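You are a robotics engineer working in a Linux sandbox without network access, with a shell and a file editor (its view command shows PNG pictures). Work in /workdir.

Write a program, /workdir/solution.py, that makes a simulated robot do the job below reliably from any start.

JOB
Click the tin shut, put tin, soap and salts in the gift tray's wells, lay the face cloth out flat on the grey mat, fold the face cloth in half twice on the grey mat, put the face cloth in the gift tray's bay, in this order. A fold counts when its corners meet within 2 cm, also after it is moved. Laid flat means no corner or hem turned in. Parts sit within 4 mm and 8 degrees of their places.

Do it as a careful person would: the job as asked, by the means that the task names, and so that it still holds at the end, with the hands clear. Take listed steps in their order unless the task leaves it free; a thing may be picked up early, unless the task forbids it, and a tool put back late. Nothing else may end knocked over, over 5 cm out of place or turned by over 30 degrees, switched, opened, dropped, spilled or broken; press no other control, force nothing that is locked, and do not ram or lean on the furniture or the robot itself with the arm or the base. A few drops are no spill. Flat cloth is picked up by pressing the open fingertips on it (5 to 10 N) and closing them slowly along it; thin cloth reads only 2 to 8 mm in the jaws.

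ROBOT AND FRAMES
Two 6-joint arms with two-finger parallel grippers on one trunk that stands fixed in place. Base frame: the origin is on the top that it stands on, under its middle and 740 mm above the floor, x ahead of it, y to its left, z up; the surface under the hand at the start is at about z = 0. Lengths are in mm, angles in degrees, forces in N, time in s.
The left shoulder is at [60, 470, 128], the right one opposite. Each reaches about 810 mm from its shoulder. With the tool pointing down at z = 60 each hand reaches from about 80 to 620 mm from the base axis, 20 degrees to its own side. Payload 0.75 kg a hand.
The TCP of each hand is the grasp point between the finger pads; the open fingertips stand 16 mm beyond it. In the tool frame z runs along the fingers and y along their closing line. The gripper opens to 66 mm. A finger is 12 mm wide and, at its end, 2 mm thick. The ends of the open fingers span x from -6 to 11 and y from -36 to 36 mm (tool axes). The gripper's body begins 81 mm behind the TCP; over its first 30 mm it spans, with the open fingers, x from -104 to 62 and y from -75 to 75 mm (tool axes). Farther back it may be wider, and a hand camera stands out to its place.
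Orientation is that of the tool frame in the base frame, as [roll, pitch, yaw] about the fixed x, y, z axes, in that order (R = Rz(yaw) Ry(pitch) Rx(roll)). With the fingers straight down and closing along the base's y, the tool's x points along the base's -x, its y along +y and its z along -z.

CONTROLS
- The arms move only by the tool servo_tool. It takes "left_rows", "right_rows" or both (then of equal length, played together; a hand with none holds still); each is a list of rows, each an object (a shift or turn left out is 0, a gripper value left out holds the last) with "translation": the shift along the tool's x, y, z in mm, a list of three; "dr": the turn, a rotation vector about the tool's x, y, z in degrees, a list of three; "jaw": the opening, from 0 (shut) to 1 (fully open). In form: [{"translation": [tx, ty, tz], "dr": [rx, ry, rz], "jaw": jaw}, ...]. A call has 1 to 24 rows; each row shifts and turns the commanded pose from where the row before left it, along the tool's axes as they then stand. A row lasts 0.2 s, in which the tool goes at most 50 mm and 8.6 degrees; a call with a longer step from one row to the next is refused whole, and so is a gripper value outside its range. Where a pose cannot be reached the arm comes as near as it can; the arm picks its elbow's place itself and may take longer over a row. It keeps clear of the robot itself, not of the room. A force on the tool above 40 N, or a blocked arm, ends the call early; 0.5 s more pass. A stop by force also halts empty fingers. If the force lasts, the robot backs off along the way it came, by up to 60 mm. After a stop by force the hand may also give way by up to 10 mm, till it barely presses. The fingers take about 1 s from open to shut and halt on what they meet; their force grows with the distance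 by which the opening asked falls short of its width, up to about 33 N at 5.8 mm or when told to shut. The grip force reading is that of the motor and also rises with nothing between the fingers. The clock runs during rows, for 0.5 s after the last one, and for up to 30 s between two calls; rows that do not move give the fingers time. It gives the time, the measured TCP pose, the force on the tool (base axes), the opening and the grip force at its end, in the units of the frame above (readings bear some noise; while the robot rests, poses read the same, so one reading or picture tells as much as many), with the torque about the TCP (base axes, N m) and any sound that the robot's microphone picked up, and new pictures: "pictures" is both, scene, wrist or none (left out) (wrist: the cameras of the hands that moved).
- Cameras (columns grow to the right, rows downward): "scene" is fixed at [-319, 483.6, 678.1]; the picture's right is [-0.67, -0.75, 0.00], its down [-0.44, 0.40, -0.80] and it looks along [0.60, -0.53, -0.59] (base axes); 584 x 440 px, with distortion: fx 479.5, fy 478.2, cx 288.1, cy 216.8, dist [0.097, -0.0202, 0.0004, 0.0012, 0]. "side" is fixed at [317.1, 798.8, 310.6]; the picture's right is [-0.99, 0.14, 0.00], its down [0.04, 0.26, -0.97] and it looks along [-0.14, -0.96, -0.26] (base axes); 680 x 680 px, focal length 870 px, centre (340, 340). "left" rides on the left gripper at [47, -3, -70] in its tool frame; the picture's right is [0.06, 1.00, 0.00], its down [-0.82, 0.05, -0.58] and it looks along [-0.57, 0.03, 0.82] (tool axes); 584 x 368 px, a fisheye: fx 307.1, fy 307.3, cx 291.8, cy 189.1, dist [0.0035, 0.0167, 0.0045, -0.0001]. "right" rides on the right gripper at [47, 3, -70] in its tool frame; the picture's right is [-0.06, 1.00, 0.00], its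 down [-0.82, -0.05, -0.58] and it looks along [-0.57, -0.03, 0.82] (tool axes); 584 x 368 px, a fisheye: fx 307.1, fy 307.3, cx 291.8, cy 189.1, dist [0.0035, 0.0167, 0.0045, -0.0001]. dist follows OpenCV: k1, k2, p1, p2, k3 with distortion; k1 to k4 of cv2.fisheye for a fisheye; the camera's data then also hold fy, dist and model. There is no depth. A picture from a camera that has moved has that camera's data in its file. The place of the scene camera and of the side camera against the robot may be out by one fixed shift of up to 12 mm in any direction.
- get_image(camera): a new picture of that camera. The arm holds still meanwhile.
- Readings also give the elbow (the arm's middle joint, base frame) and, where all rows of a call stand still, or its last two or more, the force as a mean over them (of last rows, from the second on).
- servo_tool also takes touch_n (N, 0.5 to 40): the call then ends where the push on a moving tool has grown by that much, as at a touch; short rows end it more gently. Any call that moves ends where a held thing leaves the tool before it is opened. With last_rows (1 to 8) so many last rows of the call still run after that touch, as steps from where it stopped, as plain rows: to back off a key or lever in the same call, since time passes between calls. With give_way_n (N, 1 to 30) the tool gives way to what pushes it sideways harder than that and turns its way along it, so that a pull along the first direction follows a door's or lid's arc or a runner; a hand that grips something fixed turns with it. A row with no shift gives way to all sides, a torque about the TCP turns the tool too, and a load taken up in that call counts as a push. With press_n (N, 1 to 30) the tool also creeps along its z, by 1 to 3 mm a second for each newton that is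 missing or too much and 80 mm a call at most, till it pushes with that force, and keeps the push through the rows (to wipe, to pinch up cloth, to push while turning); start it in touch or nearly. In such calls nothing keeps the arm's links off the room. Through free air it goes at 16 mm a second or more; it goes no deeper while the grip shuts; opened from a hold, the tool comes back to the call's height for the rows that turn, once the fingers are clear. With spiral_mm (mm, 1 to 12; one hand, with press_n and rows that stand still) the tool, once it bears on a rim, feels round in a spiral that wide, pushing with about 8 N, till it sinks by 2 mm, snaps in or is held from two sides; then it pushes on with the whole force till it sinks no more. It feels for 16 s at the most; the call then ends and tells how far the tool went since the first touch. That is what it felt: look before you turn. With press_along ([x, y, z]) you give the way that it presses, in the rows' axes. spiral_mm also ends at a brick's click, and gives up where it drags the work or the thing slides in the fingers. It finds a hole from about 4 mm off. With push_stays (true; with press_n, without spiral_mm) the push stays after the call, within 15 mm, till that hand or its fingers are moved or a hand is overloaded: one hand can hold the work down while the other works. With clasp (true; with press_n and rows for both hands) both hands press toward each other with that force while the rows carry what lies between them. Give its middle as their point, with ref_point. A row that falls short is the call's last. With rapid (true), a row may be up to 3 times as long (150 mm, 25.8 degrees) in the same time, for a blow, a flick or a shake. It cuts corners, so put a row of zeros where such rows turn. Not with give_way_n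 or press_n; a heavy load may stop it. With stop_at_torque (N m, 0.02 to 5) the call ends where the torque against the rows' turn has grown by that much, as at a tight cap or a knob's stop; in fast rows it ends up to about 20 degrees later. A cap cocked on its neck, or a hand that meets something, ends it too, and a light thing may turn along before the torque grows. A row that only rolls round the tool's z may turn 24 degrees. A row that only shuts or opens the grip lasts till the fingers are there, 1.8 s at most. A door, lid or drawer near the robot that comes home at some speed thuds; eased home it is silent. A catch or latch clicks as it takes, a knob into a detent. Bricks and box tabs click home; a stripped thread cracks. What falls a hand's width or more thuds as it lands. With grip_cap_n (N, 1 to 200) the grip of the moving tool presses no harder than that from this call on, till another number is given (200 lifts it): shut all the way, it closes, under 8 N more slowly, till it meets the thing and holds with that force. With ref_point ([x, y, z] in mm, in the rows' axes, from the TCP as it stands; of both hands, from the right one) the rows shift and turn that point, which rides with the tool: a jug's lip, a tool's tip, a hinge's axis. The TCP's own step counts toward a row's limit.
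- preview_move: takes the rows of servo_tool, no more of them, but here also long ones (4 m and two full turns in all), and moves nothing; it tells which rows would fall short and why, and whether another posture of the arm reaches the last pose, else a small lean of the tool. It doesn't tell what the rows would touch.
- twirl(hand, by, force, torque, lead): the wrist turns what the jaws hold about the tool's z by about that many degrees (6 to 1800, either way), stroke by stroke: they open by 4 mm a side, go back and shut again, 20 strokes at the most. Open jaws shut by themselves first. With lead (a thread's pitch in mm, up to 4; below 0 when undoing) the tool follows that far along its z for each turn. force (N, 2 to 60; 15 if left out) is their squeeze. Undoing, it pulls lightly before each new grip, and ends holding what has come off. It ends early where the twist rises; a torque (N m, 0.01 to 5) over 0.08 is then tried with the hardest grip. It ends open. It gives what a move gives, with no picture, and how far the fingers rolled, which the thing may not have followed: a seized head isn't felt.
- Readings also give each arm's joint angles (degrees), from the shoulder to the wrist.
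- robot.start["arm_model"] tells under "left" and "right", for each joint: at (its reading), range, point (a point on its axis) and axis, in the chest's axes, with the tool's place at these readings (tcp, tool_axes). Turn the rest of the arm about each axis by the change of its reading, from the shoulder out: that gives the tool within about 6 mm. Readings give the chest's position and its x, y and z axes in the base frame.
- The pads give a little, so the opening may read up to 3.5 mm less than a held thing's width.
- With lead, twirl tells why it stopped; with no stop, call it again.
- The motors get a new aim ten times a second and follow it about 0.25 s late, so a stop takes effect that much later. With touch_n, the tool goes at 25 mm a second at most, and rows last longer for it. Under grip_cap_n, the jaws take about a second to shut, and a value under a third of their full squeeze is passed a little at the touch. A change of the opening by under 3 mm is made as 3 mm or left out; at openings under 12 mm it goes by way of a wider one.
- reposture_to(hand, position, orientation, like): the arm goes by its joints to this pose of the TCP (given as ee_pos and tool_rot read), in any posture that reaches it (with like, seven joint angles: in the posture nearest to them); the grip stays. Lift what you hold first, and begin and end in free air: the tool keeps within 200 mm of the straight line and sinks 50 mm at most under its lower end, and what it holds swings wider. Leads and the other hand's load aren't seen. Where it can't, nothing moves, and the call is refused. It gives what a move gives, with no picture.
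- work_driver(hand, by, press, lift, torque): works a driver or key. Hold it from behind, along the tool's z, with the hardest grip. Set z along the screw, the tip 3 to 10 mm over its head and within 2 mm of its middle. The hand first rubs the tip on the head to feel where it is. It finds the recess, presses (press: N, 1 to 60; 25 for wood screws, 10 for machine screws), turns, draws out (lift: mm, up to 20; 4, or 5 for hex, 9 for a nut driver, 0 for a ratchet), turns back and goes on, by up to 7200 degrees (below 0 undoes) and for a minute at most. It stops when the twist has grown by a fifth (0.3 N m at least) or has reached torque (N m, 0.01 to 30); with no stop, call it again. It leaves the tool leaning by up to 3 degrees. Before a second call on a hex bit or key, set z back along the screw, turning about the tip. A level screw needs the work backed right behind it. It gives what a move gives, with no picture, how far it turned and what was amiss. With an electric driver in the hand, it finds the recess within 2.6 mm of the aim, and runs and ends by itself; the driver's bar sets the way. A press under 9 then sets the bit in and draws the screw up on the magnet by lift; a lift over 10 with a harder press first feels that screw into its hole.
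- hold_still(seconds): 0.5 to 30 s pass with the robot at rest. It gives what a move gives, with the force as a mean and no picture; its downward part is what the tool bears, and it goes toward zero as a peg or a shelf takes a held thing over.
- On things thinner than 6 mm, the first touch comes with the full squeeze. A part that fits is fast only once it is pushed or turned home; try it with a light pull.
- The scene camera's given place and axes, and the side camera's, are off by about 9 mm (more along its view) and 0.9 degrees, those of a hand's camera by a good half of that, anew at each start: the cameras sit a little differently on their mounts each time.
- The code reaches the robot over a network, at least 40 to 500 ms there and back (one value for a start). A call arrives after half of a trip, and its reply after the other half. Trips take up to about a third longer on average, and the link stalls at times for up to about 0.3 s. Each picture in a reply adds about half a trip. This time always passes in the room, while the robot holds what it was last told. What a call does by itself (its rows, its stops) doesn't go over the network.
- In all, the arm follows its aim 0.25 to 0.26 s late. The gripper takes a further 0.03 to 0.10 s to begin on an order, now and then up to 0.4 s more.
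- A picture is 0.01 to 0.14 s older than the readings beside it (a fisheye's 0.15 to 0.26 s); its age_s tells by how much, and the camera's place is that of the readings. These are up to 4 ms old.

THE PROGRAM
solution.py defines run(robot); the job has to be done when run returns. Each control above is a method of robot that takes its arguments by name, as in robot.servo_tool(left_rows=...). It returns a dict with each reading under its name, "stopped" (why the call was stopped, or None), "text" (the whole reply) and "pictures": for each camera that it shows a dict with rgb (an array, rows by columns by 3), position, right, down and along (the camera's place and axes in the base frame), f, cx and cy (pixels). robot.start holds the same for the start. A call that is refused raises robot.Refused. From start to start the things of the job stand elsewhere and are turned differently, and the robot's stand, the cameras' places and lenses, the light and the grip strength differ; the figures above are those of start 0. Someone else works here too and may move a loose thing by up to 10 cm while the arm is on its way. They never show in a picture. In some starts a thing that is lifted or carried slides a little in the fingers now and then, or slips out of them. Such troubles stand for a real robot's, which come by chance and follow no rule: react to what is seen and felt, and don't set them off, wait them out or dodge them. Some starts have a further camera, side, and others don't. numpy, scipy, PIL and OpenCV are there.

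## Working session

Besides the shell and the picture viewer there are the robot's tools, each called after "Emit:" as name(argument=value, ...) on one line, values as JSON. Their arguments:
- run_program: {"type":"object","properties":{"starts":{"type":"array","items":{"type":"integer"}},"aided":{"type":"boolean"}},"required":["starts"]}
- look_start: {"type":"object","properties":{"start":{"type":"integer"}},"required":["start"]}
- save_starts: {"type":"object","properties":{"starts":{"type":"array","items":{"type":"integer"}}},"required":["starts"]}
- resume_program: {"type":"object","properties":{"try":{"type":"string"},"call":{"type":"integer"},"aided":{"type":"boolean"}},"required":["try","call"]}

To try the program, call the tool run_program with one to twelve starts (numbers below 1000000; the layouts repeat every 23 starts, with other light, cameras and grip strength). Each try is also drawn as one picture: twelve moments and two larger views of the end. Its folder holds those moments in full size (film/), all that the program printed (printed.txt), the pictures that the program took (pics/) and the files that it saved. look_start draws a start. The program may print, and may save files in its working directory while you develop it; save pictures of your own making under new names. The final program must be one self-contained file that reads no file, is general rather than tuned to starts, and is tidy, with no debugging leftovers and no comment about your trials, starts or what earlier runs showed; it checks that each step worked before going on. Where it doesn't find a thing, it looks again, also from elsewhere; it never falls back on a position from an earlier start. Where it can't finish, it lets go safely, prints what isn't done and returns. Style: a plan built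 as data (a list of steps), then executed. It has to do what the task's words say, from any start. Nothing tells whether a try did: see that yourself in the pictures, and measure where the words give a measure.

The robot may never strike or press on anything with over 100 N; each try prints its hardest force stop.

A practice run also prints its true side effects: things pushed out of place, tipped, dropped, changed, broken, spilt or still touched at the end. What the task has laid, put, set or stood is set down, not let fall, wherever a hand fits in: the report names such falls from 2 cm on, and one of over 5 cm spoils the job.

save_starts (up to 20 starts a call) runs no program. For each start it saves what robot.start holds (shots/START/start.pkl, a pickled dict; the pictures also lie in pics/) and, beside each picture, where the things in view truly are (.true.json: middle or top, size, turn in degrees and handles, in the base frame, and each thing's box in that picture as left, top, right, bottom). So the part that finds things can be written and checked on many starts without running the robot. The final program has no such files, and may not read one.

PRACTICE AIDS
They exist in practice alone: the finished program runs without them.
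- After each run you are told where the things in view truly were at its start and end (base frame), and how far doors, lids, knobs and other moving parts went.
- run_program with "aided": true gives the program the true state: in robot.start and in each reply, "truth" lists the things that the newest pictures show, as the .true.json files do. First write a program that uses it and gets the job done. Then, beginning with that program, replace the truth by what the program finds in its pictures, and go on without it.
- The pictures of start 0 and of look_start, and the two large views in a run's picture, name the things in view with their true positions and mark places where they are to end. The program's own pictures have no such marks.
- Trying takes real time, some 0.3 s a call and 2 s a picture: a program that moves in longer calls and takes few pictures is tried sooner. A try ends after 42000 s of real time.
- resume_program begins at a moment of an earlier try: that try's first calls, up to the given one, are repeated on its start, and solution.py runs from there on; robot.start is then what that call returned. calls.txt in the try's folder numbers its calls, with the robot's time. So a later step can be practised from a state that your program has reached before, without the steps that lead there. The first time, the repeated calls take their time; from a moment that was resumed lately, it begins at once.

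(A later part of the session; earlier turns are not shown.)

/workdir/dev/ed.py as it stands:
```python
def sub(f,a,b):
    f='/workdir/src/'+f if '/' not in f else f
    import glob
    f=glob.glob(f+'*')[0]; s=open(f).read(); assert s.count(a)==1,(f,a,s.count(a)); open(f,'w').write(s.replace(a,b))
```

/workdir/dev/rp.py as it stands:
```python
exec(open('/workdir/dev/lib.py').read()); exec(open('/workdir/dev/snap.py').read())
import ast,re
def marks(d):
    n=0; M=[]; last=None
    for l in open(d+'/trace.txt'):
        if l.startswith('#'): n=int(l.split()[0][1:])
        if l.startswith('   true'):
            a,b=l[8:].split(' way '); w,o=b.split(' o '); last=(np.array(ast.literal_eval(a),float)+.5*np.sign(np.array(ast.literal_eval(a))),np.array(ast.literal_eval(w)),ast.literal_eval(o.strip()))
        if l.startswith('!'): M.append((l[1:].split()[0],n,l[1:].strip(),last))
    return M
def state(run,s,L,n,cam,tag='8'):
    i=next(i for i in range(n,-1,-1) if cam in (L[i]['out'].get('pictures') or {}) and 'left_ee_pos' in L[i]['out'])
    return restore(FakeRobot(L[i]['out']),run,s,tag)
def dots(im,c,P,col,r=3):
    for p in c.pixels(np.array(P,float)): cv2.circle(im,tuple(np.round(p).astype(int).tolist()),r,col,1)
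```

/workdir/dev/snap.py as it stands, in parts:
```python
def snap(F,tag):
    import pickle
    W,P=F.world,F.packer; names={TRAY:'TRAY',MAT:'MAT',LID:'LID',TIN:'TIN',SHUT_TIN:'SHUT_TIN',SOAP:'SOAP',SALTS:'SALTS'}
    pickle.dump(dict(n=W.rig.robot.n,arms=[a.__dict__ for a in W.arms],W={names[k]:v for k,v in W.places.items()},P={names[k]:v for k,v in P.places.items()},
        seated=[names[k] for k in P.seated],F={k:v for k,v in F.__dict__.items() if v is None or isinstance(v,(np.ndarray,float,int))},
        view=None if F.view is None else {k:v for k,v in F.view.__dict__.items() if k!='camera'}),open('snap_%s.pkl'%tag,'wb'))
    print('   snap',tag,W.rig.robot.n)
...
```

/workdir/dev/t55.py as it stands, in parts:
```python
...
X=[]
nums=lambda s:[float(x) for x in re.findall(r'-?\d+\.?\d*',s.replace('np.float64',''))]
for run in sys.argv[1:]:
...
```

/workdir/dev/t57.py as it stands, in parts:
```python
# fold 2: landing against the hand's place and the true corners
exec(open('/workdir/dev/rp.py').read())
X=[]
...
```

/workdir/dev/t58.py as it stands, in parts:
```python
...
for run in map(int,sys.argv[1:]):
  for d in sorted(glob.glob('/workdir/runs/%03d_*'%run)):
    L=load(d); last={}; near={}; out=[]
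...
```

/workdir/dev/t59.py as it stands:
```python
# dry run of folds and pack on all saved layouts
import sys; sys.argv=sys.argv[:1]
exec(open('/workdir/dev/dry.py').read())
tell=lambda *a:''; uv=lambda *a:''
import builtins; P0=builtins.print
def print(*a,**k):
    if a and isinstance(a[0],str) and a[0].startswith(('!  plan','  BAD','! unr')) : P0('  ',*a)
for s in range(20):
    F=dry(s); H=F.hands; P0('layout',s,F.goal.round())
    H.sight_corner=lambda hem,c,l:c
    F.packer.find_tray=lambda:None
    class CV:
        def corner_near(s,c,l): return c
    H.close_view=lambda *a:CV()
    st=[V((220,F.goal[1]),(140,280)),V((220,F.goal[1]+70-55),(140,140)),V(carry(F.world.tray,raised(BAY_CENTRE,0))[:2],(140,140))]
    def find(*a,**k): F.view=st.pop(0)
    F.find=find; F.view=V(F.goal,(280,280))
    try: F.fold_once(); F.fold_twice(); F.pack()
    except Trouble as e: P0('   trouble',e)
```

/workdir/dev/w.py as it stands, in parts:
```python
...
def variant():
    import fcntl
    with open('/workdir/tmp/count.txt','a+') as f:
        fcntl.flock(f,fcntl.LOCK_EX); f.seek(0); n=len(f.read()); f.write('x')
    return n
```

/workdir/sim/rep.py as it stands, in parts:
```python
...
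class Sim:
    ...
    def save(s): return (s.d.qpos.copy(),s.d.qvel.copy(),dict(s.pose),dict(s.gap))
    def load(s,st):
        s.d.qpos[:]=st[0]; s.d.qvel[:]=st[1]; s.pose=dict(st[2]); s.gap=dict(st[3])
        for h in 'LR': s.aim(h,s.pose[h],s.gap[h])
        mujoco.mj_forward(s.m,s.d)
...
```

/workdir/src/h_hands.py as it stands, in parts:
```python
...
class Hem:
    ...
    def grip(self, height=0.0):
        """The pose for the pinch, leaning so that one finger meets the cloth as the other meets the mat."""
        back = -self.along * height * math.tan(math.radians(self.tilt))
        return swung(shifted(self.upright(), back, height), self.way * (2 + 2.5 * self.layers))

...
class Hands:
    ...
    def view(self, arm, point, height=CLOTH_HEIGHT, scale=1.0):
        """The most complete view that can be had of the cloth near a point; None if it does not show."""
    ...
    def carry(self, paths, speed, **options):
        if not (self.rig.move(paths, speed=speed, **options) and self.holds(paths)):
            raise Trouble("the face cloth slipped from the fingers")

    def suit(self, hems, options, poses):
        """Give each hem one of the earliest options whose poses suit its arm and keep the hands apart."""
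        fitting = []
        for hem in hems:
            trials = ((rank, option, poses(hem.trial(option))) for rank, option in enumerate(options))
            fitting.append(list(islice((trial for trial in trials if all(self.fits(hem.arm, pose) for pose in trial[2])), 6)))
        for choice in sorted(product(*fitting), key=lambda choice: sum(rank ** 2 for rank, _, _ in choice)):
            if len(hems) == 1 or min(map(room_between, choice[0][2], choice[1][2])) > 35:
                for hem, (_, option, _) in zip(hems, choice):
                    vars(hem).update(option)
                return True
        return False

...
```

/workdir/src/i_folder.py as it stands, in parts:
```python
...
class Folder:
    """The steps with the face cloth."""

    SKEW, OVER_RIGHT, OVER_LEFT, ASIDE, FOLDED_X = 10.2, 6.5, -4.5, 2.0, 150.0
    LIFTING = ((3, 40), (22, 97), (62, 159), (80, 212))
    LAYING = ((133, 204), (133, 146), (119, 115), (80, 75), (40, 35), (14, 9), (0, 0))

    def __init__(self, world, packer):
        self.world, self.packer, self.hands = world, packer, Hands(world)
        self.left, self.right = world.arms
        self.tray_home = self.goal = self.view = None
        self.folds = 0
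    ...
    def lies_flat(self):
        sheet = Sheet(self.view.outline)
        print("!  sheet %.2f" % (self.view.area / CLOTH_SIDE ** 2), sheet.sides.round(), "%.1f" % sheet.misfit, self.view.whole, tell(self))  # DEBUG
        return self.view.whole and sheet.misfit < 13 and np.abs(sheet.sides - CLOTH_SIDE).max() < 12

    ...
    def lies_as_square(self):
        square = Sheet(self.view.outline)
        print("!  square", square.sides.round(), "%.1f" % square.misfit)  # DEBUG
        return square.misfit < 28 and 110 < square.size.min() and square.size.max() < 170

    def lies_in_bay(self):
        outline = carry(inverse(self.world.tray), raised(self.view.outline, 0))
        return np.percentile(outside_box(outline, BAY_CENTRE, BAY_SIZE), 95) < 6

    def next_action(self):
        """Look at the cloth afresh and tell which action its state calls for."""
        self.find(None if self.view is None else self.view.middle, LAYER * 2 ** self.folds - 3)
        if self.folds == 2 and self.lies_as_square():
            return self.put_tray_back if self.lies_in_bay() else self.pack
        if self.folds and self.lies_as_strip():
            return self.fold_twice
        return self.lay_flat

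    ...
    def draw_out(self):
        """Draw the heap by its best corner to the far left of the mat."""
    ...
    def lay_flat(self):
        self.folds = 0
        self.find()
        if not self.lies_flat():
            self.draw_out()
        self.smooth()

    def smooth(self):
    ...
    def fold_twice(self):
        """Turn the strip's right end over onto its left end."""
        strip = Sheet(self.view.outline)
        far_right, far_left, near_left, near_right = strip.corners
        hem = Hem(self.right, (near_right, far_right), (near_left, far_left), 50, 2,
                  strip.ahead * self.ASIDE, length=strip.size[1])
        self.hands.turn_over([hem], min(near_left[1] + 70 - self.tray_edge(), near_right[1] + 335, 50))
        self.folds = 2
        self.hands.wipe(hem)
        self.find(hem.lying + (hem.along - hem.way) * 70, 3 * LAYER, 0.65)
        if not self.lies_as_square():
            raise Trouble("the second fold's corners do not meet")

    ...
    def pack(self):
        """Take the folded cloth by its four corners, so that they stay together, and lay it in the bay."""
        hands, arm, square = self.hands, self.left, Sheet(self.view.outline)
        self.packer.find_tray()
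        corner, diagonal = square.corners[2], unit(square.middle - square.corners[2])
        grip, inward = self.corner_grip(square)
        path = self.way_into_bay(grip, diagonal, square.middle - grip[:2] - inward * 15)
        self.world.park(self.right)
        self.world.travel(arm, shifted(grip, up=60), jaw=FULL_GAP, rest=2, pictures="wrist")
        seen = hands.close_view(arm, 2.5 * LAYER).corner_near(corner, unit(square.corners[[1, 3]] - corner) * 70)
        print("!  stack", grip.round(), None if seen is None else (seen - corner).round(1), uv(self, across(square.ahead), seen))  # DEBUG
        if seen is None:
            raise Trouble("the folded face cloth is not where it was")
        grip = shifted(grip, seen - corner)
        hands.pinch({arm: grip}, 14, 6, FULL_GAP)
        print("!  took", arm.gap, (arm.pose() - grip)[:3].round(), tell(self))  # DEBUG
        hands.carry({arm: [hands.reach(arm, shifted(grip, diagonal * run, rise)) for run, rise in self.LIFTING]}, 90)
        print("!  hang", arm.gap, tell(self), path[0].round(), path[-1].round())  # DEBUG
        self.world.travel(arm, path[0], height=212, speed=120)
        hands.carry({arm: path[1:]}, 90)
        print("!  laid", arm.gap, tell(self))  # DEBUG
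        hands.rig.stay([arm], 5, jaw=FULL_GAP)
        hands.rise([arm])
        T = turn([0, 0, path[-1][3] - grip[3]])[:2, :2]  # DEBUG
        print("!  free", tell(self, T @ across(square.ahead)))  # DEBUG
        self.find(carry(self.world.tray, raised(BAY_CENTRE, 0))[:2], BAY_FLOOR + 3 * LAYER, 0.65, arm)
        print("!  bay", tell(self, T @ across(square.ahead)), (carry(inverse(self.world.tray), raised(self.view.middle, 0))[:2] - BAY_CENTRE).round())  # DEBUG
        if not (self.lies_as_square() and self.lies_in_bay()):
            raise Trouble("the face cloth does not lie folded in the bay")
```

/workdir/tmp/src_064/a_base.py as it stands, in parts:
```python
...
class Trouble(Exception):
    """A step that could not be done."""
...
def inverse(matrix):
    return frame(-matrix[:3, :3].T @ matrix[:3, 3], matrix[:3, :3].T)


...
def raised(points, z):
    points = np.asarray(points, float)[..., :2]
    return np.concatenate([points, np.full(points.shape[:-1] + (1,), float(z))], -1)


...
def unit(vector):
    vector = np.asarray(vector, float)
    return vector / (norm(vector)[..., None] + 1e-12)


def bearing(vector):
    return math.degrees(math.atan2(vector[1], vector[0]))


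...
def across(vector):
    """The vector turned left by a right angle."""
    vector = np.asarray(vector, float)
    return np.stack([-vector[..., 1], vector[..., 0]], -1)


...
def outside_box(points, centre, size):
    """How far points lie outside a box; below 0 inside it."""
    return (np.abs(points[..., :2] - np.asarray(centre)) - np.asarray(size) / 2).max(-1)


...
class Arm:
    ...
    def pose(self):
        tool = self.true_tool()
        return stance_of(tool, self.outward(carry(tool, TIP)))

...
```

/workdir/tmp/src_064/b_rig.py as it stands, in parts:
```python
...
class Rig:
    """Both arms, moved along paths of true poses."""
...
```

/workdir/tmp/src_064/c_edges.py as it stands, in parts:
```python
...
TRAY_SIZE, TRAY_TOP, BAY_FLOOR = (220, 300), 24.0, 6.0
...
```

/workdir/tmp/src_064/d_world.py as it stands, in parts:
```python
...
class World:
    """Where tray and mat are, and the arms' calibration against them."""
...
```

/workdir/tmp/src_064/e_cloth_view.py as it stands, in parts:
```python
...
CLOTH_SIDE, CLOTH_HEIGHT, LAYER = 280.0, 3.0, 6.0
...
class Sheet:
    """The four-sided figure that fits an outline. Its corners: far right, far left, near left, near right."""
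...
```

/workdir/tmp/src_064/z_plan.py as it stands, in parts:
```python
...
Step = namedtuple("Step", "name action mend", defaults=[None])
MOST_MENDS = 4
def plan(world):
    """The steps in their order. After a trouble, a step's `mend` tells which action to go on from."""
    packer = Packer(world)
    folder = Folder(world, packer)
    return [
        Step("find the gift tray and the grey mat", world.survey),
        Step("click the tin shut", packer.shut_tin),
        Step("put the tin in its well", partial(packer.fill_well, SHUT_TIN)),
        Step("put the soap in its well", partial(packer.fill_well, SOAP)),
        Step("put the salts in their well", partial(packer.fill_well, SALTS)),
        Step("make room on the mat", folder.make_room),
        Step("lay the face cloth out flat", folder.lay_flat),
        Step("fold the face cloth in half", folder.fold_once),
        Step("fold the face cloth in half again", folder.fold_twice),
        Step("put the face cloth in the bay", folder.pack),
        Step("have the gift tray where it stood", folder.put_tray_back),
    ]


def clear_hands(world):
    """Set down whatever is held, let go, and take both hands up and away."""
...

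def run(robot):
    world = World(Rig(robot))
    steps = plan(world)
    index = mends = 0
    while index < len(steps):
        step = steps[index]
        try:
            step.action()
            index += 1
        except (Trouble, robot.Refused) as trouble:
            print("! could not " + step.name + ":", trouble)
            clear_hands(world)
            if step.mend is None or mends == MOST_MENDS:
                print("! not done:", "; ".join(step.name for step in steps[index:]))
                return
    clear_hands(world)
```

```bash
cd /workdir; cat > dev/t60.py <<'EOF'
# fold 2: pinch mode and result
exec(open('/workdir/dev/rp.py').read())
nums=lambda s:[float(x) for x in re.findall(r'-?\d+\.?\d*',s.replace('np.float64',''))]
X=[]
for run in sys.argv[1:]:
  for d in sorted(glob.glob('/workdir/runs/%03d_*'%int(run)),key=lambda d:int(d.split('start')[1])):
    M=marks(d); I=[k for k,m in enumerate(M) if m[0]=='plan']
    if len(I)<2: continue
    S={}
    for m in M[I[1]:]: S.setdefault(m[0],m)
    if 'wiped' not in S or S['plan'][3] is None: continue
    C,w,o=S['plan'][3]; A=np.array([w,-across(w)]).T; T=lambda t:np.c_[S[t][3][0][:,:2]@A,S[t][3][0][:,2]]
    P=T('plan')
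    if not(P[0,0]<P[2,0]-100 and P[1,0]<P[3,0]-100): continue
    pl=nums(S['plan'][2].split(']')[0]); tk=nums(S['took'][2].split('])]')[0]); ta=np.array(nums(S['taut'][2].split('])]')[0]))[:2]@A+[pl[0],0]
    K=T('took'); W=T('wiped')
    X.append([int(run),int(d.split('start')[1]),*(ta-P[0,:2]),*(P[1]-P[0])[:2],tk[0],tk[3],*(K[0]-P[0])[:2],K[0,2],*(K[1]-P[1])[:2],K[1,2],pl[0],pl[2],pl[3],*(W[0]-W[1]+P[0]-P[1])[:1],(W[0]-W[1]-P[0]+P[1])[1],*(W[:2,:2].mean(0)-W[2:,:2].mean(0)),W[0,2]])
X=np.array(X); N='run start dep ins d1al d1ac gap z c0al c0ac c0z c1al c1ac c1z draw lean etilt split dac p t z0'.split()
print(' '.join('%5s'%n for n in N))
for r in X[np.argsort(X[:,11]-X[:,8])]: print(' '.join('%5.0f'%x for x in r))
print(' '.join('%5.1f'%x for x in X.mean(0)));print(' '.join('%5.1f'%x for x in X.std(0)))
np.save('/workdir/tmp/f3.npy',X)
EOF
python3 dev/t60.py 50 51 64 65
```

```text
  run start   dep   ins  d1al  d1ac   gap     z  c0al  c0ac   c0z  c1al  c1ac   c1z  draw  lean etilt split   dac     p     t    z0
   51   107    13    28    19   -16     8     6    10     6     4   -14    10    30    50    40    12   -24    -8     9    10    26
   65   166    14    34    11    -9    11     4    15    11    12    -5     9    28    50    35    16   -34    -3    -7    22    24
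   65   171    16    37    10    -9     8     5     1    15    14   -14     7    24    44    45    16   -26    -7    -3     3    30
   65   167    12    26    17   -16     8     6     5     8    10    -6     6    34    50    40     0   -19     0    -9     6    24
   50    83    15    41    11   -11     6     5    -2    21    12   -11     6    30    46    40     4   -26     7   -11    14    32
   65   169    16    49     6    -4     9     5     0    25    14    -8    14    34    44    45    12   -29     7    -5    13    30
   50    72    19    58     7    -6     7     5    -9    24    16   -17    15    18    10    45    12   -16    -3    -3    -5    20
   64   141    16    48     9    -7     8     5    -0    17    16    -6     5    34    10    45    16   -24     2    -2     7    28
   64   138    17    56     3     1     9     5    -6    16     4   -11    15    10    25    45     4   -20    -5     4     2    22
   50    85    16    45     4    -2     8     4    -6    12     6   -11    11    16    10    35     4   -25    -0   -10    -7    24
   51   101    15    34    20   -13     7     5     6     9    10     2     6    36    11    45    16   -22    -5     2    18    24
   51    93    15    24    23   -16     7     5     4    20     4     1     3    34    50    30     0   -25   -10     8     4    20
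   50    87    19    43     7    -8     7     4    -6    20     8    -8    14    16    10    40    12   -20    -4    -2    -0    22
   64   145    20    41     6    -5     7     5    -6    26     4    -9     9    12    10    45    12   -21    -3     1     1    22
   65   174    17    36    15   -13     7     5    -2     8     8    -4     5    34    27    45     4   -21    -2    -0     8    24
   50    77    18    49     4    -5     8     4   -14    24    16   -15    19    16    41    45     8   -16    -3   -10    -7    20
   50    80    15    50     4    -1     7     5    -7    17     8    -7    13    24    14    45     0   -25    -7   -12   -10    22
   50    79    11    50    -2    -2     8     5   -13    13     8   -13    13    14    30    45    16   -14    -2     6   -10    24
   51    74    14    33    13   -13    10     4    -3    12    12    -3     9    36    50    30    12   -21    -6   -14     4    26
   64   147    16    50     5     1     8     5    -9    17     4    -9     8    18    10    45     4   -22     1    -1     2    24
   64   150    13    50     1     1     8     4   -12    14     6   -10    11    14    10    45     4   -20    -3    -1     1    24
   50    69    18    58     4    -3     8     5   -16    16     4   -14    14    10    35    45     0   -18    -2    -4    -7    20
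   51    99    18    42    10    -2     8     5    -8    19    14    -5    11    38    13    45    12   -23    -4     3    16    22
   64   144    12    34    13    -7     8     5    -6    10    10    -3     5    36    50    30     0   -26    -3    -4    -2    24
   64   154    16    47     7    -1     8     4    -5    16     4    -2     6    18    10    35     8   -22    -3    -1     1    22
   64   151    15    38    11   -10     8     6    -3     9    14     2     7    38    20    45     8   -16    -5   -11    -4    22
   51    88    17    43    18    -9     7     5   -14    19     6    -9     7    36    10    35     4   -17    -5    -1    -1    24
   51    75    11    40    11    -5     8     7   -13    16    10    -5     9    36    50    45    16   -12    -5    -4     2    22
   64   148    13    40    13    -8     8     5   -11    17     8    -3     8    36    50    40     8   -19    -4    -5    -3    24
   50    82    14    41     8    -9     9     6    -6    13    10     1     7    36    24    45     4   -19    -3    -9    -3    24
   64   149    14    53     5     1     8     4    -8    16     8     0     4    14    19    45     4   -20    -4    -5    -4    22
   51   106    15    38    12    -7     8     6   -10    14     8    -2     5    36    49    40     4   -23    -2    -0     3    24
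   65   180    17    42    11   -11    10     4   -14    15    10    -6     5    36    10    40    12   -22    -4    -2     8    24
   64   142    13    38    13    -3     8     5    -6    12    10     3     3    34    10    45    16   -20    -5    -3   -10    22
   65   161    16    46     9    -7     8     6    -5    11    10     4     5    38    34    45     4   -23    -5    -3     4    22
   51   104    15    44    10    -6     8     4    -8    14     6     1     5    36    10    45    12   -17    -3    -9    -5    24
   65   178    12    42    11    -8     9     5    -8    11    10     2     5    38    16    45     8   -23    -7    -2     2    22
   65   175    14    40     8    -9     9     5   -12    15     8    -1     8    36    28    45    20   -19    -6     2    10    24
   65   164    15    47     9    -7     8     5    -9    14     6     2     4    38    10    45    12   -23    -5    -4     4    24
   65   165    10    37    12    -5    10     5    -7    13    12     6     6    38    10    45    12   -21    -7    -7    -1    24
 58.2 126.0  15.0  42.3   9.6  -6.8   8.1   5.0  -5.6  15.2   9.1  -5.1   8.3  28.5  26.5  42.0   8.7 -21.3  -3.3  -3.3   2.1  23.6
  7.0  37.7   2.2   8.0   5.2   4.6   1.0   0.7   6.7   4.7   3.8   5.9   3.8   9.7  16.5   4.7   5.6   4.2   3.4   5.3   7.6   2.6
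```

```bash
cd /workdir; cat > dev/t61.py <<'EOF'
# fold 1 in detail (way = toward the robot, second axis = to the robot's right... as uv)
exec(open('/workdir/dev/rp.py').read())
nums=lambda s:[float(x) for x in re.findall(r'-?\d+\.?\d*',s.replace('np.float64',''))]
X=[]
for run in sys.argv[1:]:
  for d in sorted(glob.glob('/workdir/runs/%03d_*'%int(run)),key=lambda d:int(d.split('start')[1])):
    M=marks(d); I=[k for k,m in enumerate(M) if m[0]=='plan']
    if len(I)<1: continue
    S={}; cor=[]
    for m in M[I[0]:(I[1] if I[1:] else None)]:
        S.setdefault(m[0],m)
        if m[0]=='corner': cor.append(nums(m[2]) or [np.nan]*2)
    if 'done' not in S or S['plan'][3] is None: continue
    C,w,o=S['plan'][3]; A=np.array([-w,across(-w)]).T; T=lambda t:np.c_[S[t][3][0][:,:2]@A,S[t][3][0][:,2]]
    P=T('plan')
    if not(P[1,0]>P[0,0]+100 and P[2,0]>P[3,0]+100): continue
    pl=nums(S['plan'][2].split(']')[0]); fl=nums(S['apex'][2].split(']')[0]); D=T('done'); N_=T('down'); K=T('took'); Ap=T('apex'); U=T('taut')
    ta=np.array(nums(S['taut'][2].split('])]')[0])).reshape(2,3)[:,:2]@A
    rot=lambda Q,a,b:(Q[a]-Q[b])[0]
    X.append([int(run),int(d.split('start')[1]),(D[1]-D[0])[1],(D[2]-D[3])[1],(D[1]-D[0])[0],(D[2]-D[3])[0],(N_[1]-N_[0])[1],(N_[2]-N_[3])[1],(N_[1]-N_[0])[0],(N_[2]-N_[3])[0],pl[0],pl[1],pl[4],pl[3],pl[6],*fl,cor[2][0]-cor[3][0],cor[2][1],cor[3][1],rot(P,3,0),rot(P,2,1),rot(Ap,3,0),(P[2]-P[3])[1],(P[1]-P[0])[1],
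       (U[2,1]-ta[0,1]),(ta[1,1]-U[1,1]),U[2,2],U[1,2],bearing(-w)])
X=np.array(X); N='run start sR sL xR xL dnsR dnsL dnxR dnxL draw tltL tltR etL etR flL flR seenX syL syR near far nearAp shL shR inL inR zL zR ang'.split()
print(' '.join('%5s'%n for n in N))
for r in X[np.argsort(X[:,2]+X[:,3]+1000*X[:,0])]: print(' '.join('%5.0f'%x for x in r))
print(' '.join('%5.2f'%np.corrcoef(X[:,2]+X[:,3],X[:,k])[0,1] for k in range(len(N))))
print(' '.join('%5.1f'%x for x in X.mean(0)));print(' '.join('%5.1f'%x for x in X.std(0)))
np.save('/workdir/tmp/f1b.npy',X)
EOF
python3 dev/t61.py 64 65 2>&1 | grep -v Warn
```

```text
  run start    sR    sL    xR    xL  dnsR  dnsL  dnxR  dnxL  draw  tltL  tltR   etL   etR   flL   flR seenX   syL   syR  near   far nearAp   shL   shR   inL   inR    zL    zR   ang
   64   150     1    -2     1     8    10    -6    65    59    33    16     0     4     8    41    45    -4    -2     2    -1    -0    -5     5     9    25    20    10    18     0
   64   138     3    -2     1     9     9    -7    62    62    37    12     0     4     8    43    44   -12   -10    -6     2     3    -6     0     2    16    27    10    16     1
   64   147     5    -1     1    11    14   -10    62    54    33    16     0     4     8    37    43   -10    -3     0     1     1    -4     7    11    14    24     8    16     0
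   64   149     5     1     1    12     8    -4    62    61    33    16     0     4     8    42    44    -5     4     6    -5    -4    -3     8    10    20    20    16    18     1
   64   145     6     2    -5    10     9    -2    60    56    39    16     0     4     8    40    42    -1     3     6    -3    -2    -0    10    13    20    23    14    18     1
   64   154     7     2    -1    11     7    -3    65    62    36     8     4     4     8    42    45    -3     5     6    -3    -2    -0     5     8    21    22    16    14    -1
   64   141     9     5    -6    14    12    -2    63    62    36    16     0     4     8    42    43     3     9     9     1     0     5     5     9    22    21    12    14     0
   64   151    11     6   -10    16    16    -4    54    59    36    16     0     4     8    40    40    -1     6    11    -6    -4    -5    14    19    25    18    12    14     1
   64   142    13     6    -3    21    13    -3    67    65    34    16     0     4     8    43    43     4    10     9    -3    -3     3     8    13    22    16    14    18     1
   64   148    13     9    -7    17    15    -1    63    67    38     4     8     4     8    43    44     7     6     8     2     4     8     1     0    20    23    16    14    -0
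   64   144    13    11    -7    14    17    -4    52    65    38     4     8     4     4    43    41     4     4    14    -1     1     5     6     7    22    20    16    12     1
   65   169     6     2    -4     5    10    -4    57    61    36     8     4     4     8    41    42     3     3     5    -0     1     4     4     4    18    23    14    16     1
   65   164     9     4    -7    11    12    -5    55    59    34    16     0     4     4    41    41     1     5    12    -0    -1     2     7    12    21    20    12    16     2
   65   161     9     4    -7    11     9    -2    60    54    36    12     0     4     8    40    44    -2     2     7     4     6     4    -1     0    20    25    16    20     1
   65   171    11     4    -8    13    13    -6    56    58    34     8     4     4     8    40    42     0     2     5     2     4     3     0     1    19    24    16    16    -0
   65   178    11     4    -8    14    10    -6    59    58    39    20     0     0     8    41    42     2     5     7     0     1     4     4     5    18    20    10    20    -1
   65   175     9     8    -8     9    14    -4    56    59    50    12     0     4     8    41    40     1    -3     9    -1     3     5    12     2    21    20    12    16    -3
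   65   166    11     8    -9     8    15     3    59    58    35     4     8     4     8    39    43    -4     3     3    -5    -6    -5     9    10    25    20    14    14    -0
   65   180    12     7   -10    11    12    -3    58    60    95    12     0     4     8    41    41    -0     6     9    10     2     3     3    10    19    24    14    12    -1
   65   165    12     8    -5    20    12     1    58    64    35    16     0     4     8    43    43    -4     5     2    -8    -8    -9    12    13    20    14    16    20    -1
   65   174    16     8   -12    16    16    -2    53    61    40    16     0     4     8    42    39     6     9    14     1     2     4     6    11    26    19    10    10     2
   65   167    18    11   -15    15    16    -5    46    62    40     8     4     4     8    40    37    -1    -1     2     0     0     0    -1    -0    26    18    14    14    -0
 0.42  0.39  0.98  0.97 -0.85  0.59  0.71  0.49 -0.62  0.42  0.24 -0.34  0.40 -0.02 -0.17  0.21 -0.66  0.63  0.49  0.51  0.04 -0.03  0.43 -0.01 -0.10  0.45 -0.51  0.31 -0.41 -0.13
 64.5 158.1   9.5   4.8  -5.8  12.5  12.3  -3.5  58.8  60.3  39.4  12.4   1.8   3.8   7.6  41.1  42.2  -0.7   3.1   6.3  -0.5  -0.1   0.6   5.6   7.7  20.8  21.0  13.2  15.6   0.2
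  0.5  13.0   4.0   3.8   4.4   3.9   2.9   2.7   4.8   3.3  12.7   4.7   2.9   0.8   1.1   1.4   1.9   4.6   4.4   4.6   3.7   3.2   4.4   4.1   5.1   3.1   2.9   2.5   2.6   1.1
```

```bash
cd /workdir; cat > dev/t62.py <<'EOF'
# fold 1: sighting errors and the hem's slip
exec(open('/workdir/dev/rp.py').read())
nums=lambda s:[float(x) for x in re.findall(r'-?\d+\.?\d*',s.replace('np.float64',''))]
X=[]
for run in sys.argv[1:]:
  for d in sorted(glob.glob('/workdir/runs/%03d_*'%int(run)),key=lambda d:int(d.split('start')[1])):
    M=marks(d); I=[k for k,m in enumerate(M) if m[0]=='plan']
    if len(I)<1: continue
    S={}; cor=[]
    for m in M[I[0]:(I[1] if I[1:] else None)]:
        S.setdefault(m[0],m)
        if m[0]=='corner': cor.append(nums(m[2]) or [np.nan]*2)
    if 'done' not in S or S['plan'][3] is None: continue
    sh=Sheet(pickle.load(open(d+'/snap_7.pkl','rb'))['view']['outline']); fr,fl_,nl,nr=sh.corners; cor=np.array(cor)
    T=lambda t:S[t][3][0]; w=S['plan'][3][1]; P=T('plan')
    if not(P[1,0]>P[0,0]+100 and P[2,0]>P[3,0]+100): continue
    draw=nums(S['plan'][2].split(']')[0])[0]; wR=across(unit(fl_-fr)); D=T('done'); Ap=T('apex'); K=T('took'); U=T('taut')
    eL=fl_+cor[0]-P[2,:2]; eR=fr+cor[1]-P[1,:2]; aL=np.array(S['apex'][3][2])-Ap[3,:2]; aR=nr-wR*(draw+25)+cor[3]-Ap[0,:2]
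    tk=np.array(nums(S['took'][2].split('])]')[0]))[2:].reshape(2,3); dn=np.array(nums(S['down'][2].split('])]')[0])).reshape(2,3)
    X.append([int(run),int(d.split('start')[1]),((D[1]-D[0])[1]+(D[2]-D[3])[1])/2,*eL,*eR,*aL,*aR,*tk[:,1],*dn[:,1],(K[2]-P[2])[1],(K[1]-P[1])[1],(K[2]-P[2])[0],(K[1]-P[1])[0],(D[3]-Ap[3])[1],(D[0]-Ap[0])[1],(U[3]-P[3])[1],(U[0]-P[0])[1]])
X=np.array(X); N='run start s eLx eLy eRx eRy aLx aLy aRx aRy tkL tkR dnL dnR kLy kRy kLx kRx mv3 mv0 u3y u0y'.split()
print(' '.join('%5s'%n for n in N))
for r in X[np.argsort(X[:,2]+1000*X[:,0])]: print(' '.join('%5.0f'%x for x in r))
print(' '.join('%5.2f'%np.corrcoef(X[:,2],X[:,k])[0,1] for k in range(len(N))))
print(' '.join('%5.1f'%x for x in X.mean(0)));print(' '.join('%5.1f'%x for x in X.std(0)))
np.save('/workdir/tmp/f1c.npy',X)
EOF
python3 dev/t62.py 64 65 2>&1 | grep -v Warn
```

```text
  c /= stddev[:, None]
  c /= stddev[None, :]
  run start     s   eLx   eLy   eRx   eRy   aLx   aLy   aRx   aRy   tkL   tkR   dnL   dnR   kLy   kRy   kLx   kRx   mv3   mv0   u3y   u0y
   64   150    -0     5    -0     1    -2    -2     0    -3    -2   -12     1     0    -0   -12     5   -11    -6     0     0    -1    -2
   64   138     0     4     4     6     4    -4     2     1     2    -7     2    -0    -0   -12     4   -13   -10     0     0    -9   -10
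   64   147     2    -0     3     2     3    -8     2    -2     3   -10     2     0     0   -18     6   -11    -9     0     0    -3    -3
   64   149     3     5     3     4    -1     0     1     1    -1    -8     2     0    -2    -9     5   -15    -7     0     1     3     2
   64   145     4    -3     3    -3     1    -8     4    -6     2    -7    -1     1    -1   -10     3   -16    -7     0     0     6     5
   64   154     4     4    -0     1    -0    -1    -0    -3    -3    -5     4    -0    -1    -9     6   -15    -8     0     0     4     2
   64   141     7    11     1     8    -1     5     2     5    -0    -7     2     1    -1   -10     5   -16    -7     0     0     8     6
   64   151     8     5    -3     1    -2     0     1    -4     2    -9     0     1    -2   -13     4   -16   -10     0     1     8     7
   64   142    10    -1     2    -4    -5    -6     2    -7    -4    -9     4     1    -1   -10     9   -13    -7     0     0     9     9
   64   148    11    -1     0    -1     1    -7     0    -4    -1    -5     4     1    -1   -11     8   -14    -8     0     0     5     3
   64   144    12    -4    -4    -3    -2    -9    -2   -10    -2    -3     5     0    -1   -10     7   -16    -7     0    -1    10     7
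   65   169     4     4     0     4     0    -0    -1    -0     0    -4     3     1    -1   -11     6   -16    -8     0     0     6     3
   65   164     6     9     0     8    -1     5     1     3     1    -8     2     1    -1   -13     5   -16    -8     0     0     8     7
   65   161     6     5     5     9     3    -2     2     4     0    -8     2     1    -1    -8     5   -13    -7     0     0     4     2
   65   171     8    -2     0    -2     1    -5    -0    -5    -0    -8     2     1     0   -13     5   -14   -10     0     0     2     0
   65   178     8     3     3     5    -2    -2     1     1    -3    -8     1     0    -1   -11     5   -15    -7     0     0     4     2
   65   175     8    -0    -0    -1     1    -6    -1    -5     1    -4     2     1    -1    -9     7   -16    -8     0     0     4    -3
   65   180    10     3     2     3     2    -1     2    -2     2    -5     2     1     0    -9     5   -15    -7     0     0     2     1
   65   166    10    -1    -3    -5    -1    -8    -0    -9    -1    -3     4    -1     0    -6     7   -15    -8     0     0     5     2
   65   165    10    -0     1    -3    -7    -3     3    -7    -4    -7     4     1    -1   -10     6   -13    -9     0     0     2     1
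   65   174    12     5    -4     2    -2     1     0    -4     2    -5     2     1    -1   -10     6   -15    -6     0     0    11    10
   65   167    14    -5    -5    -4    -3    -9    -3   -10    -2    -6     3     0     0    -9     6   -13    -7     0    -1     0    -2
 0.41  0.38  1.00 -0.40 -0.61 -0.43 -0.50 -0.21 -0.43 -0.55 -0.20  0.52  0.43  0.19 -0.09  0.40  0.48 -0.28  0.16   nan -0.42  0.52  0.44
 64.5 158.1   7.2   2.1   0.4   1.3  -0.6  -3.1   0.7  -3.0  -0.3  -6.7   2.4   0.5  -0.8 -10.6   5.7 -14.4  -7.8   0.0   0.0   4.0   2.2
  0.5  13.0   3.8   4.0   2.6   4.2   2.6   4.1   1.6   4.2   2.0   2.3   1.4   0.6   0.6   2.3   1.3   1.6   1.2   0.0   0.4   4.5   4.5
```

```bash
cd /workdir; for d in runs/065_*; do echo -n "${d##*start}: "; sed -n '/step lay/,/plan/p' $d/trace.txt | grep '^!' | grep -v step | sed 's/<.*//; s/\[[^]]*\]//g' | cut -c3-40 | tr '\n' '/' | tr -s ' '; echo; done; grep -h '^!  \(strip\|square\|bay\)' runs/065_*/trace.txt | sed 's/<.*>//' | tr '\n' ' ' | tr -s ' '
```

```text
161:  sheet 0.32 42.0 True / sheet 0.63 19.8 True / sheet 1.00 3.6 True / place 2 -11/ plan 36 8,-278,3 -266,-278,4 -272,-3/
163: 
164:  sheet 0.34 34.9 True / sheet 0.80 26.6 True / sheet 1.01 3.2 True / place 3 2/ plan 34 9,-279,3 -269,-266,4 -268,6,/
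165:  sheet 0.35 34.3 True / sheet 0.58 21.3 True / swing / sheet 0.92 43.9 True / sheet 1.00 3.6 True / place 1 1/ plan 35 -7,-276,3 -282,-263,4 -274,1/
166:  sheet 0.33 41.9 True / sheet 0.62 54.4 True / sheet 0.99 4.6 True / place 1 -3/ plan 35 -4,-276,3 -280,-267,4 -275,7/
167:  sheet 0.32 40.2 True / sheet 0.64 58.6 True / sheet 0.99 6.2 True / place 13 59/ draw / sheet 0.98 5.1 True / place 13 104/ sheet 1.00 3.6 True / place 1 0/ plan 40 -4,-276,3 -281,-276,4 -281,0/
169:  sheet 0.33 39.5 True / sheet 0.71 28.9 True / sheet 1.00 4.3 True / place 1 -8/ plan 36 4,-278,3 -271,-273,4 -272,2,/
171:  sheet 0.32 38.2 True / sheet 0.71 31.8 True / sheet 1.00 4.1 True / place 0 0/ plan 34 1,-276,3 -274,-275,4 -278,0,/
174:  sheet 0.31 36.0 True / sheet 0.75 32.4 True / sheet 0.99 3.8 True / place 3 2/ plan 40 4,-277,3 -271,-265,4 -273,8,/
175:  sheet 0.32 37.7 True / sheet 0.62 59.9 True / sheet 0.94 10.9 True / place 1 47/ draw / sheet 1.00 6.2 True / place 2 -3/ plan 50 -2,-276,3 -274,-274,4 -277,3/
178:  sheet 0.31 28.1 True / sheet 0.57 35.7 True / swing / sheet 0.93 42.0 True / sheet 1.02 3.2 True / place 1 -5/ plan 39 1,-277,3 -274,-272,4 -276,3,/
180:  sheet 0.33 45.4 True / sheet 0.72 32.4 True / sheet 0.99 4.3 True / place 2 46/ draw / sheet 1.00 6.7 True / place 0 -10/ plan 95 1,-275,3 -273,-264,4 -274,5,/
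! strip [284. 141. 284. 140.] 7.5 ! square [139. 137. 147. 137.] 2.8 ! bay [0. 7.] ! square [136. 133. 141. 139.] 3.9 ! strip [284. 142. 282. 141.] 14.3 ! square [142. 142. 145. 137.] 4.3 ! bay [-2. 1.] ! square [140. 133. 138. 138.] 5.0 ! strip [284. 145. 284. 141.] 7.6 ! square [141. 139. 144. 143.] 4.6 ! bay [-2. 11.] ! square [129. 128. 146. 146.] 4.5 ! strip [286. 138. 292. 140.] 6.1 ! square [148. 155. 141. 132.] 19.9 ! bay [-12. 4.] ! square [133. 145. 142. 133.] 5.1 ! strip [284. 141. 294. 142.] 10.1 ! square [141. 139. 151. 138.] 10.6 ! bay [3. 3.] ! square [140. 140. 142. 133.] 12.6 ! strip [284. 139. 280. 139.] 3.7 ! square [139. 138. 150. 137.] 4.4 ! bay [13. -0.] ! square [140. 131. 130. 150.] 5.9 ! strip [284. 140. 283. 139.] 6.6 ! square [138. 136. 147. 139.] 2.3 ! bay [ 7. -2.] ! square [132. 133. 144. 139.] 8.0 ! strip [283. 141. 284. 140.] 8.3 ! square [140. 140. 144. 134.] 4.7 ! bay [ 3. -14.] ! square [139. 136. 134. 137.] 4.6 ! strip [283. 138. 280. 139.] 4.9 ! square [139. 144. 147. 136.] 8.2 ! bay [-6. 4.] ! square [132. 131. 145. 140.] 4.4 ! strip [286. 143. 286. 139.] 5.2 ! square [139. 139. 149. 140.] 2.8 ! bay [1. 6.] ! square [132. 143. 145. 138.] 3.7 ! strip [283. 139. 281. 141.] 6.6 ! square [141. 141. 145. 135.] 5.3 ! bay [-14. 0.] ! square [140. 133. 137. 138.] 4.2 
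```

```bash
cd /workdir; cat > /tmp/e.py <<'EOF'
exec(open('/workdir/dev/ed.py').read())
sub('h_','''        for hem in hems:
            hem.inset = (hem.arm.pose()[:2] - hem.corner) @ hem.along
''','''        slid = np.mean([(hem.arm.pose() - hem.grip())[:2] @ hem.along for hem in hems])
        for hem in hems:
            hem.inset += slid
''')
sub('i_','10.2, 6.5, -4.5, 2.0, 150.0','7.4, 4.5, -6.5, 2.5, 150.0')
sub('i_','(near_left, far_left), 50, 2,','(near_left, far_left), 58, 2,')
sub('i_','''        if not self.lies_flat():
            self.draw_out()
        self.smooth()
''','''        for attempt in range(3):
            if self.view.area < (0.45 if attempt else 0.8) * CLOTH_SIDE ** 2:
                self.draw_out()
        self.smooth()
''')
sub('i_','''        if self.folds == 2 and self.lies_as_square():
            return self.put_tray_back if self.lies_in_bay() else self.pack
        if self.folds and''','''        if self.folds == 2 and self.lies_in_bay():
            return self.put_tray_back
        if outside_box(carry(inverse(self.world.tray), raised(self.view.middle, 0)), (0, 0), TRAY_SIZE) < 0:
            raise Trouble("the face cloth lies across the gift tray")
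        if self.folds == 2 and self.lies_as_square():
            return self.pack
        if self.folds and''')
sub('i_','''        if not (self.lies_as_square() and self.lies_in_bay()):
            raise Trouble("the face cloth does not lie folded in the bay")
''','''        if not self.lies_in_bay():
            raise Trouble("the face cloth does not lie in the bay")

    def inspect(self):
        if not self.lies_as_square():
            self.find(self.view.middle, BAY_FLOOR + 3 * LAYER, 0.8, self.left)
            if not self.lies_as_square():
                raise Trouble("the face cloth's corners have come apart")
''')
s=open('/workdir/src/z_plan.py').read()
a=s.index('        Step("lay the face cloth out flat"'); b=s.index('    ]\n')
s=s[:a]+'''        Step("lay the face cloth out flat", folder.lay_flat, folder.next_action),
        Step("fold the face cloth in half", folder.fold_once, folder.next_action),
        Step("fold the face cloth in half again", folder.fold_twice, folder.next_action),
        Step("put the face cloth in the bay", folder.pack, folder.next_action),
        Step("have the gift tray where it stood", folder.put_tray_back),
        Step("have the face cloth still folded", folder.inspect),
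'''+s[b:]
a=s.index('def run(robot)')
s=s[:a]+'''def run(robot):
    world = World(Rig(robot))
    steps = plan(world)
    index, mends, troubled = 0, 0, False
    while index < len(steps):
        try:
            if troubled:
                index = [step.action for step in steps].index(steps[index].mend())
            steps[index].action()
            index, troubled = index + 1, False
        except (Trouble, robot.Refused) as trouble:
            print("! could not " + steps[index].name + ":", trouble)
            clear_hands(world)
            mends, troubled = mends + 1, True
            if steps[index].mend is None or mends > MOST_MENDS:
                print("! not done:", "; ".join(step.name for step in steps[index:]))
                return
    clear_hands(world)
'''
open('/workdir/src/z_plan.py','w').write(s)
EOF
python3 /tmp/e.py
cat > dev/e28.py <<'EOF'

_plan=plan
def plan(W):
    steps=_plan(W); F=steps[6].action.__self__; n=variant(); print('! V',n,*VARY(n)); out=[]
    for k,name in ((6,'lay_flat'),(7,'fold_once'),(8,'fold_twice'),(9,'pack')):
        def wrapped(k=k,f=getattr(F,name)):
            snap(F,str(k)); print('! step',f.__name__[:3],'%.0f'%W.rig.reply['time_s']) if k==6 else 0; f()
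        setattr(F,name,wrapped); steps[k]=steps[k]._replace(action=wrapped)
    return steps
VARY=lambda n:()
ECHO=0
EOF
python3 dev/t59.py 2>&1 | grep -v plan | tr '\n' ' '; : > tmp/count.txt; dev/build.sh dev/tell.py dev/w.py dev/snap.py src/z_plan.py dev/e28.py
```

```text
layout 0 [ 215. -169.] layout 1 [ 215. -136.] layout 2 [ 215. -136.] layout 3 [ 215. -184.] layout 4 [ 215. -184.] layout 5 [215. -86.] layout 6 [ 215. -136.]      BAD right 1 [207. -95.  50. 183.   9. -45.] True -4 layout 7 [ 215. -184.] layout 8 [ 215. -150.] layout 9 [ 215. -184.] layout 10 [ 215. -136.] layout 11 [ 215. -184.] layout 12 [ 215. -184.] layout 13 [ 215. -184.] layout 14 [ 215. -136.] layout 15 [ 215. -136.] layout 16 [ 215. -136.] layout 17 [ 215. -184.] layout 18 [ 215. -150.] layout 19 [ 171. -150.] 
```

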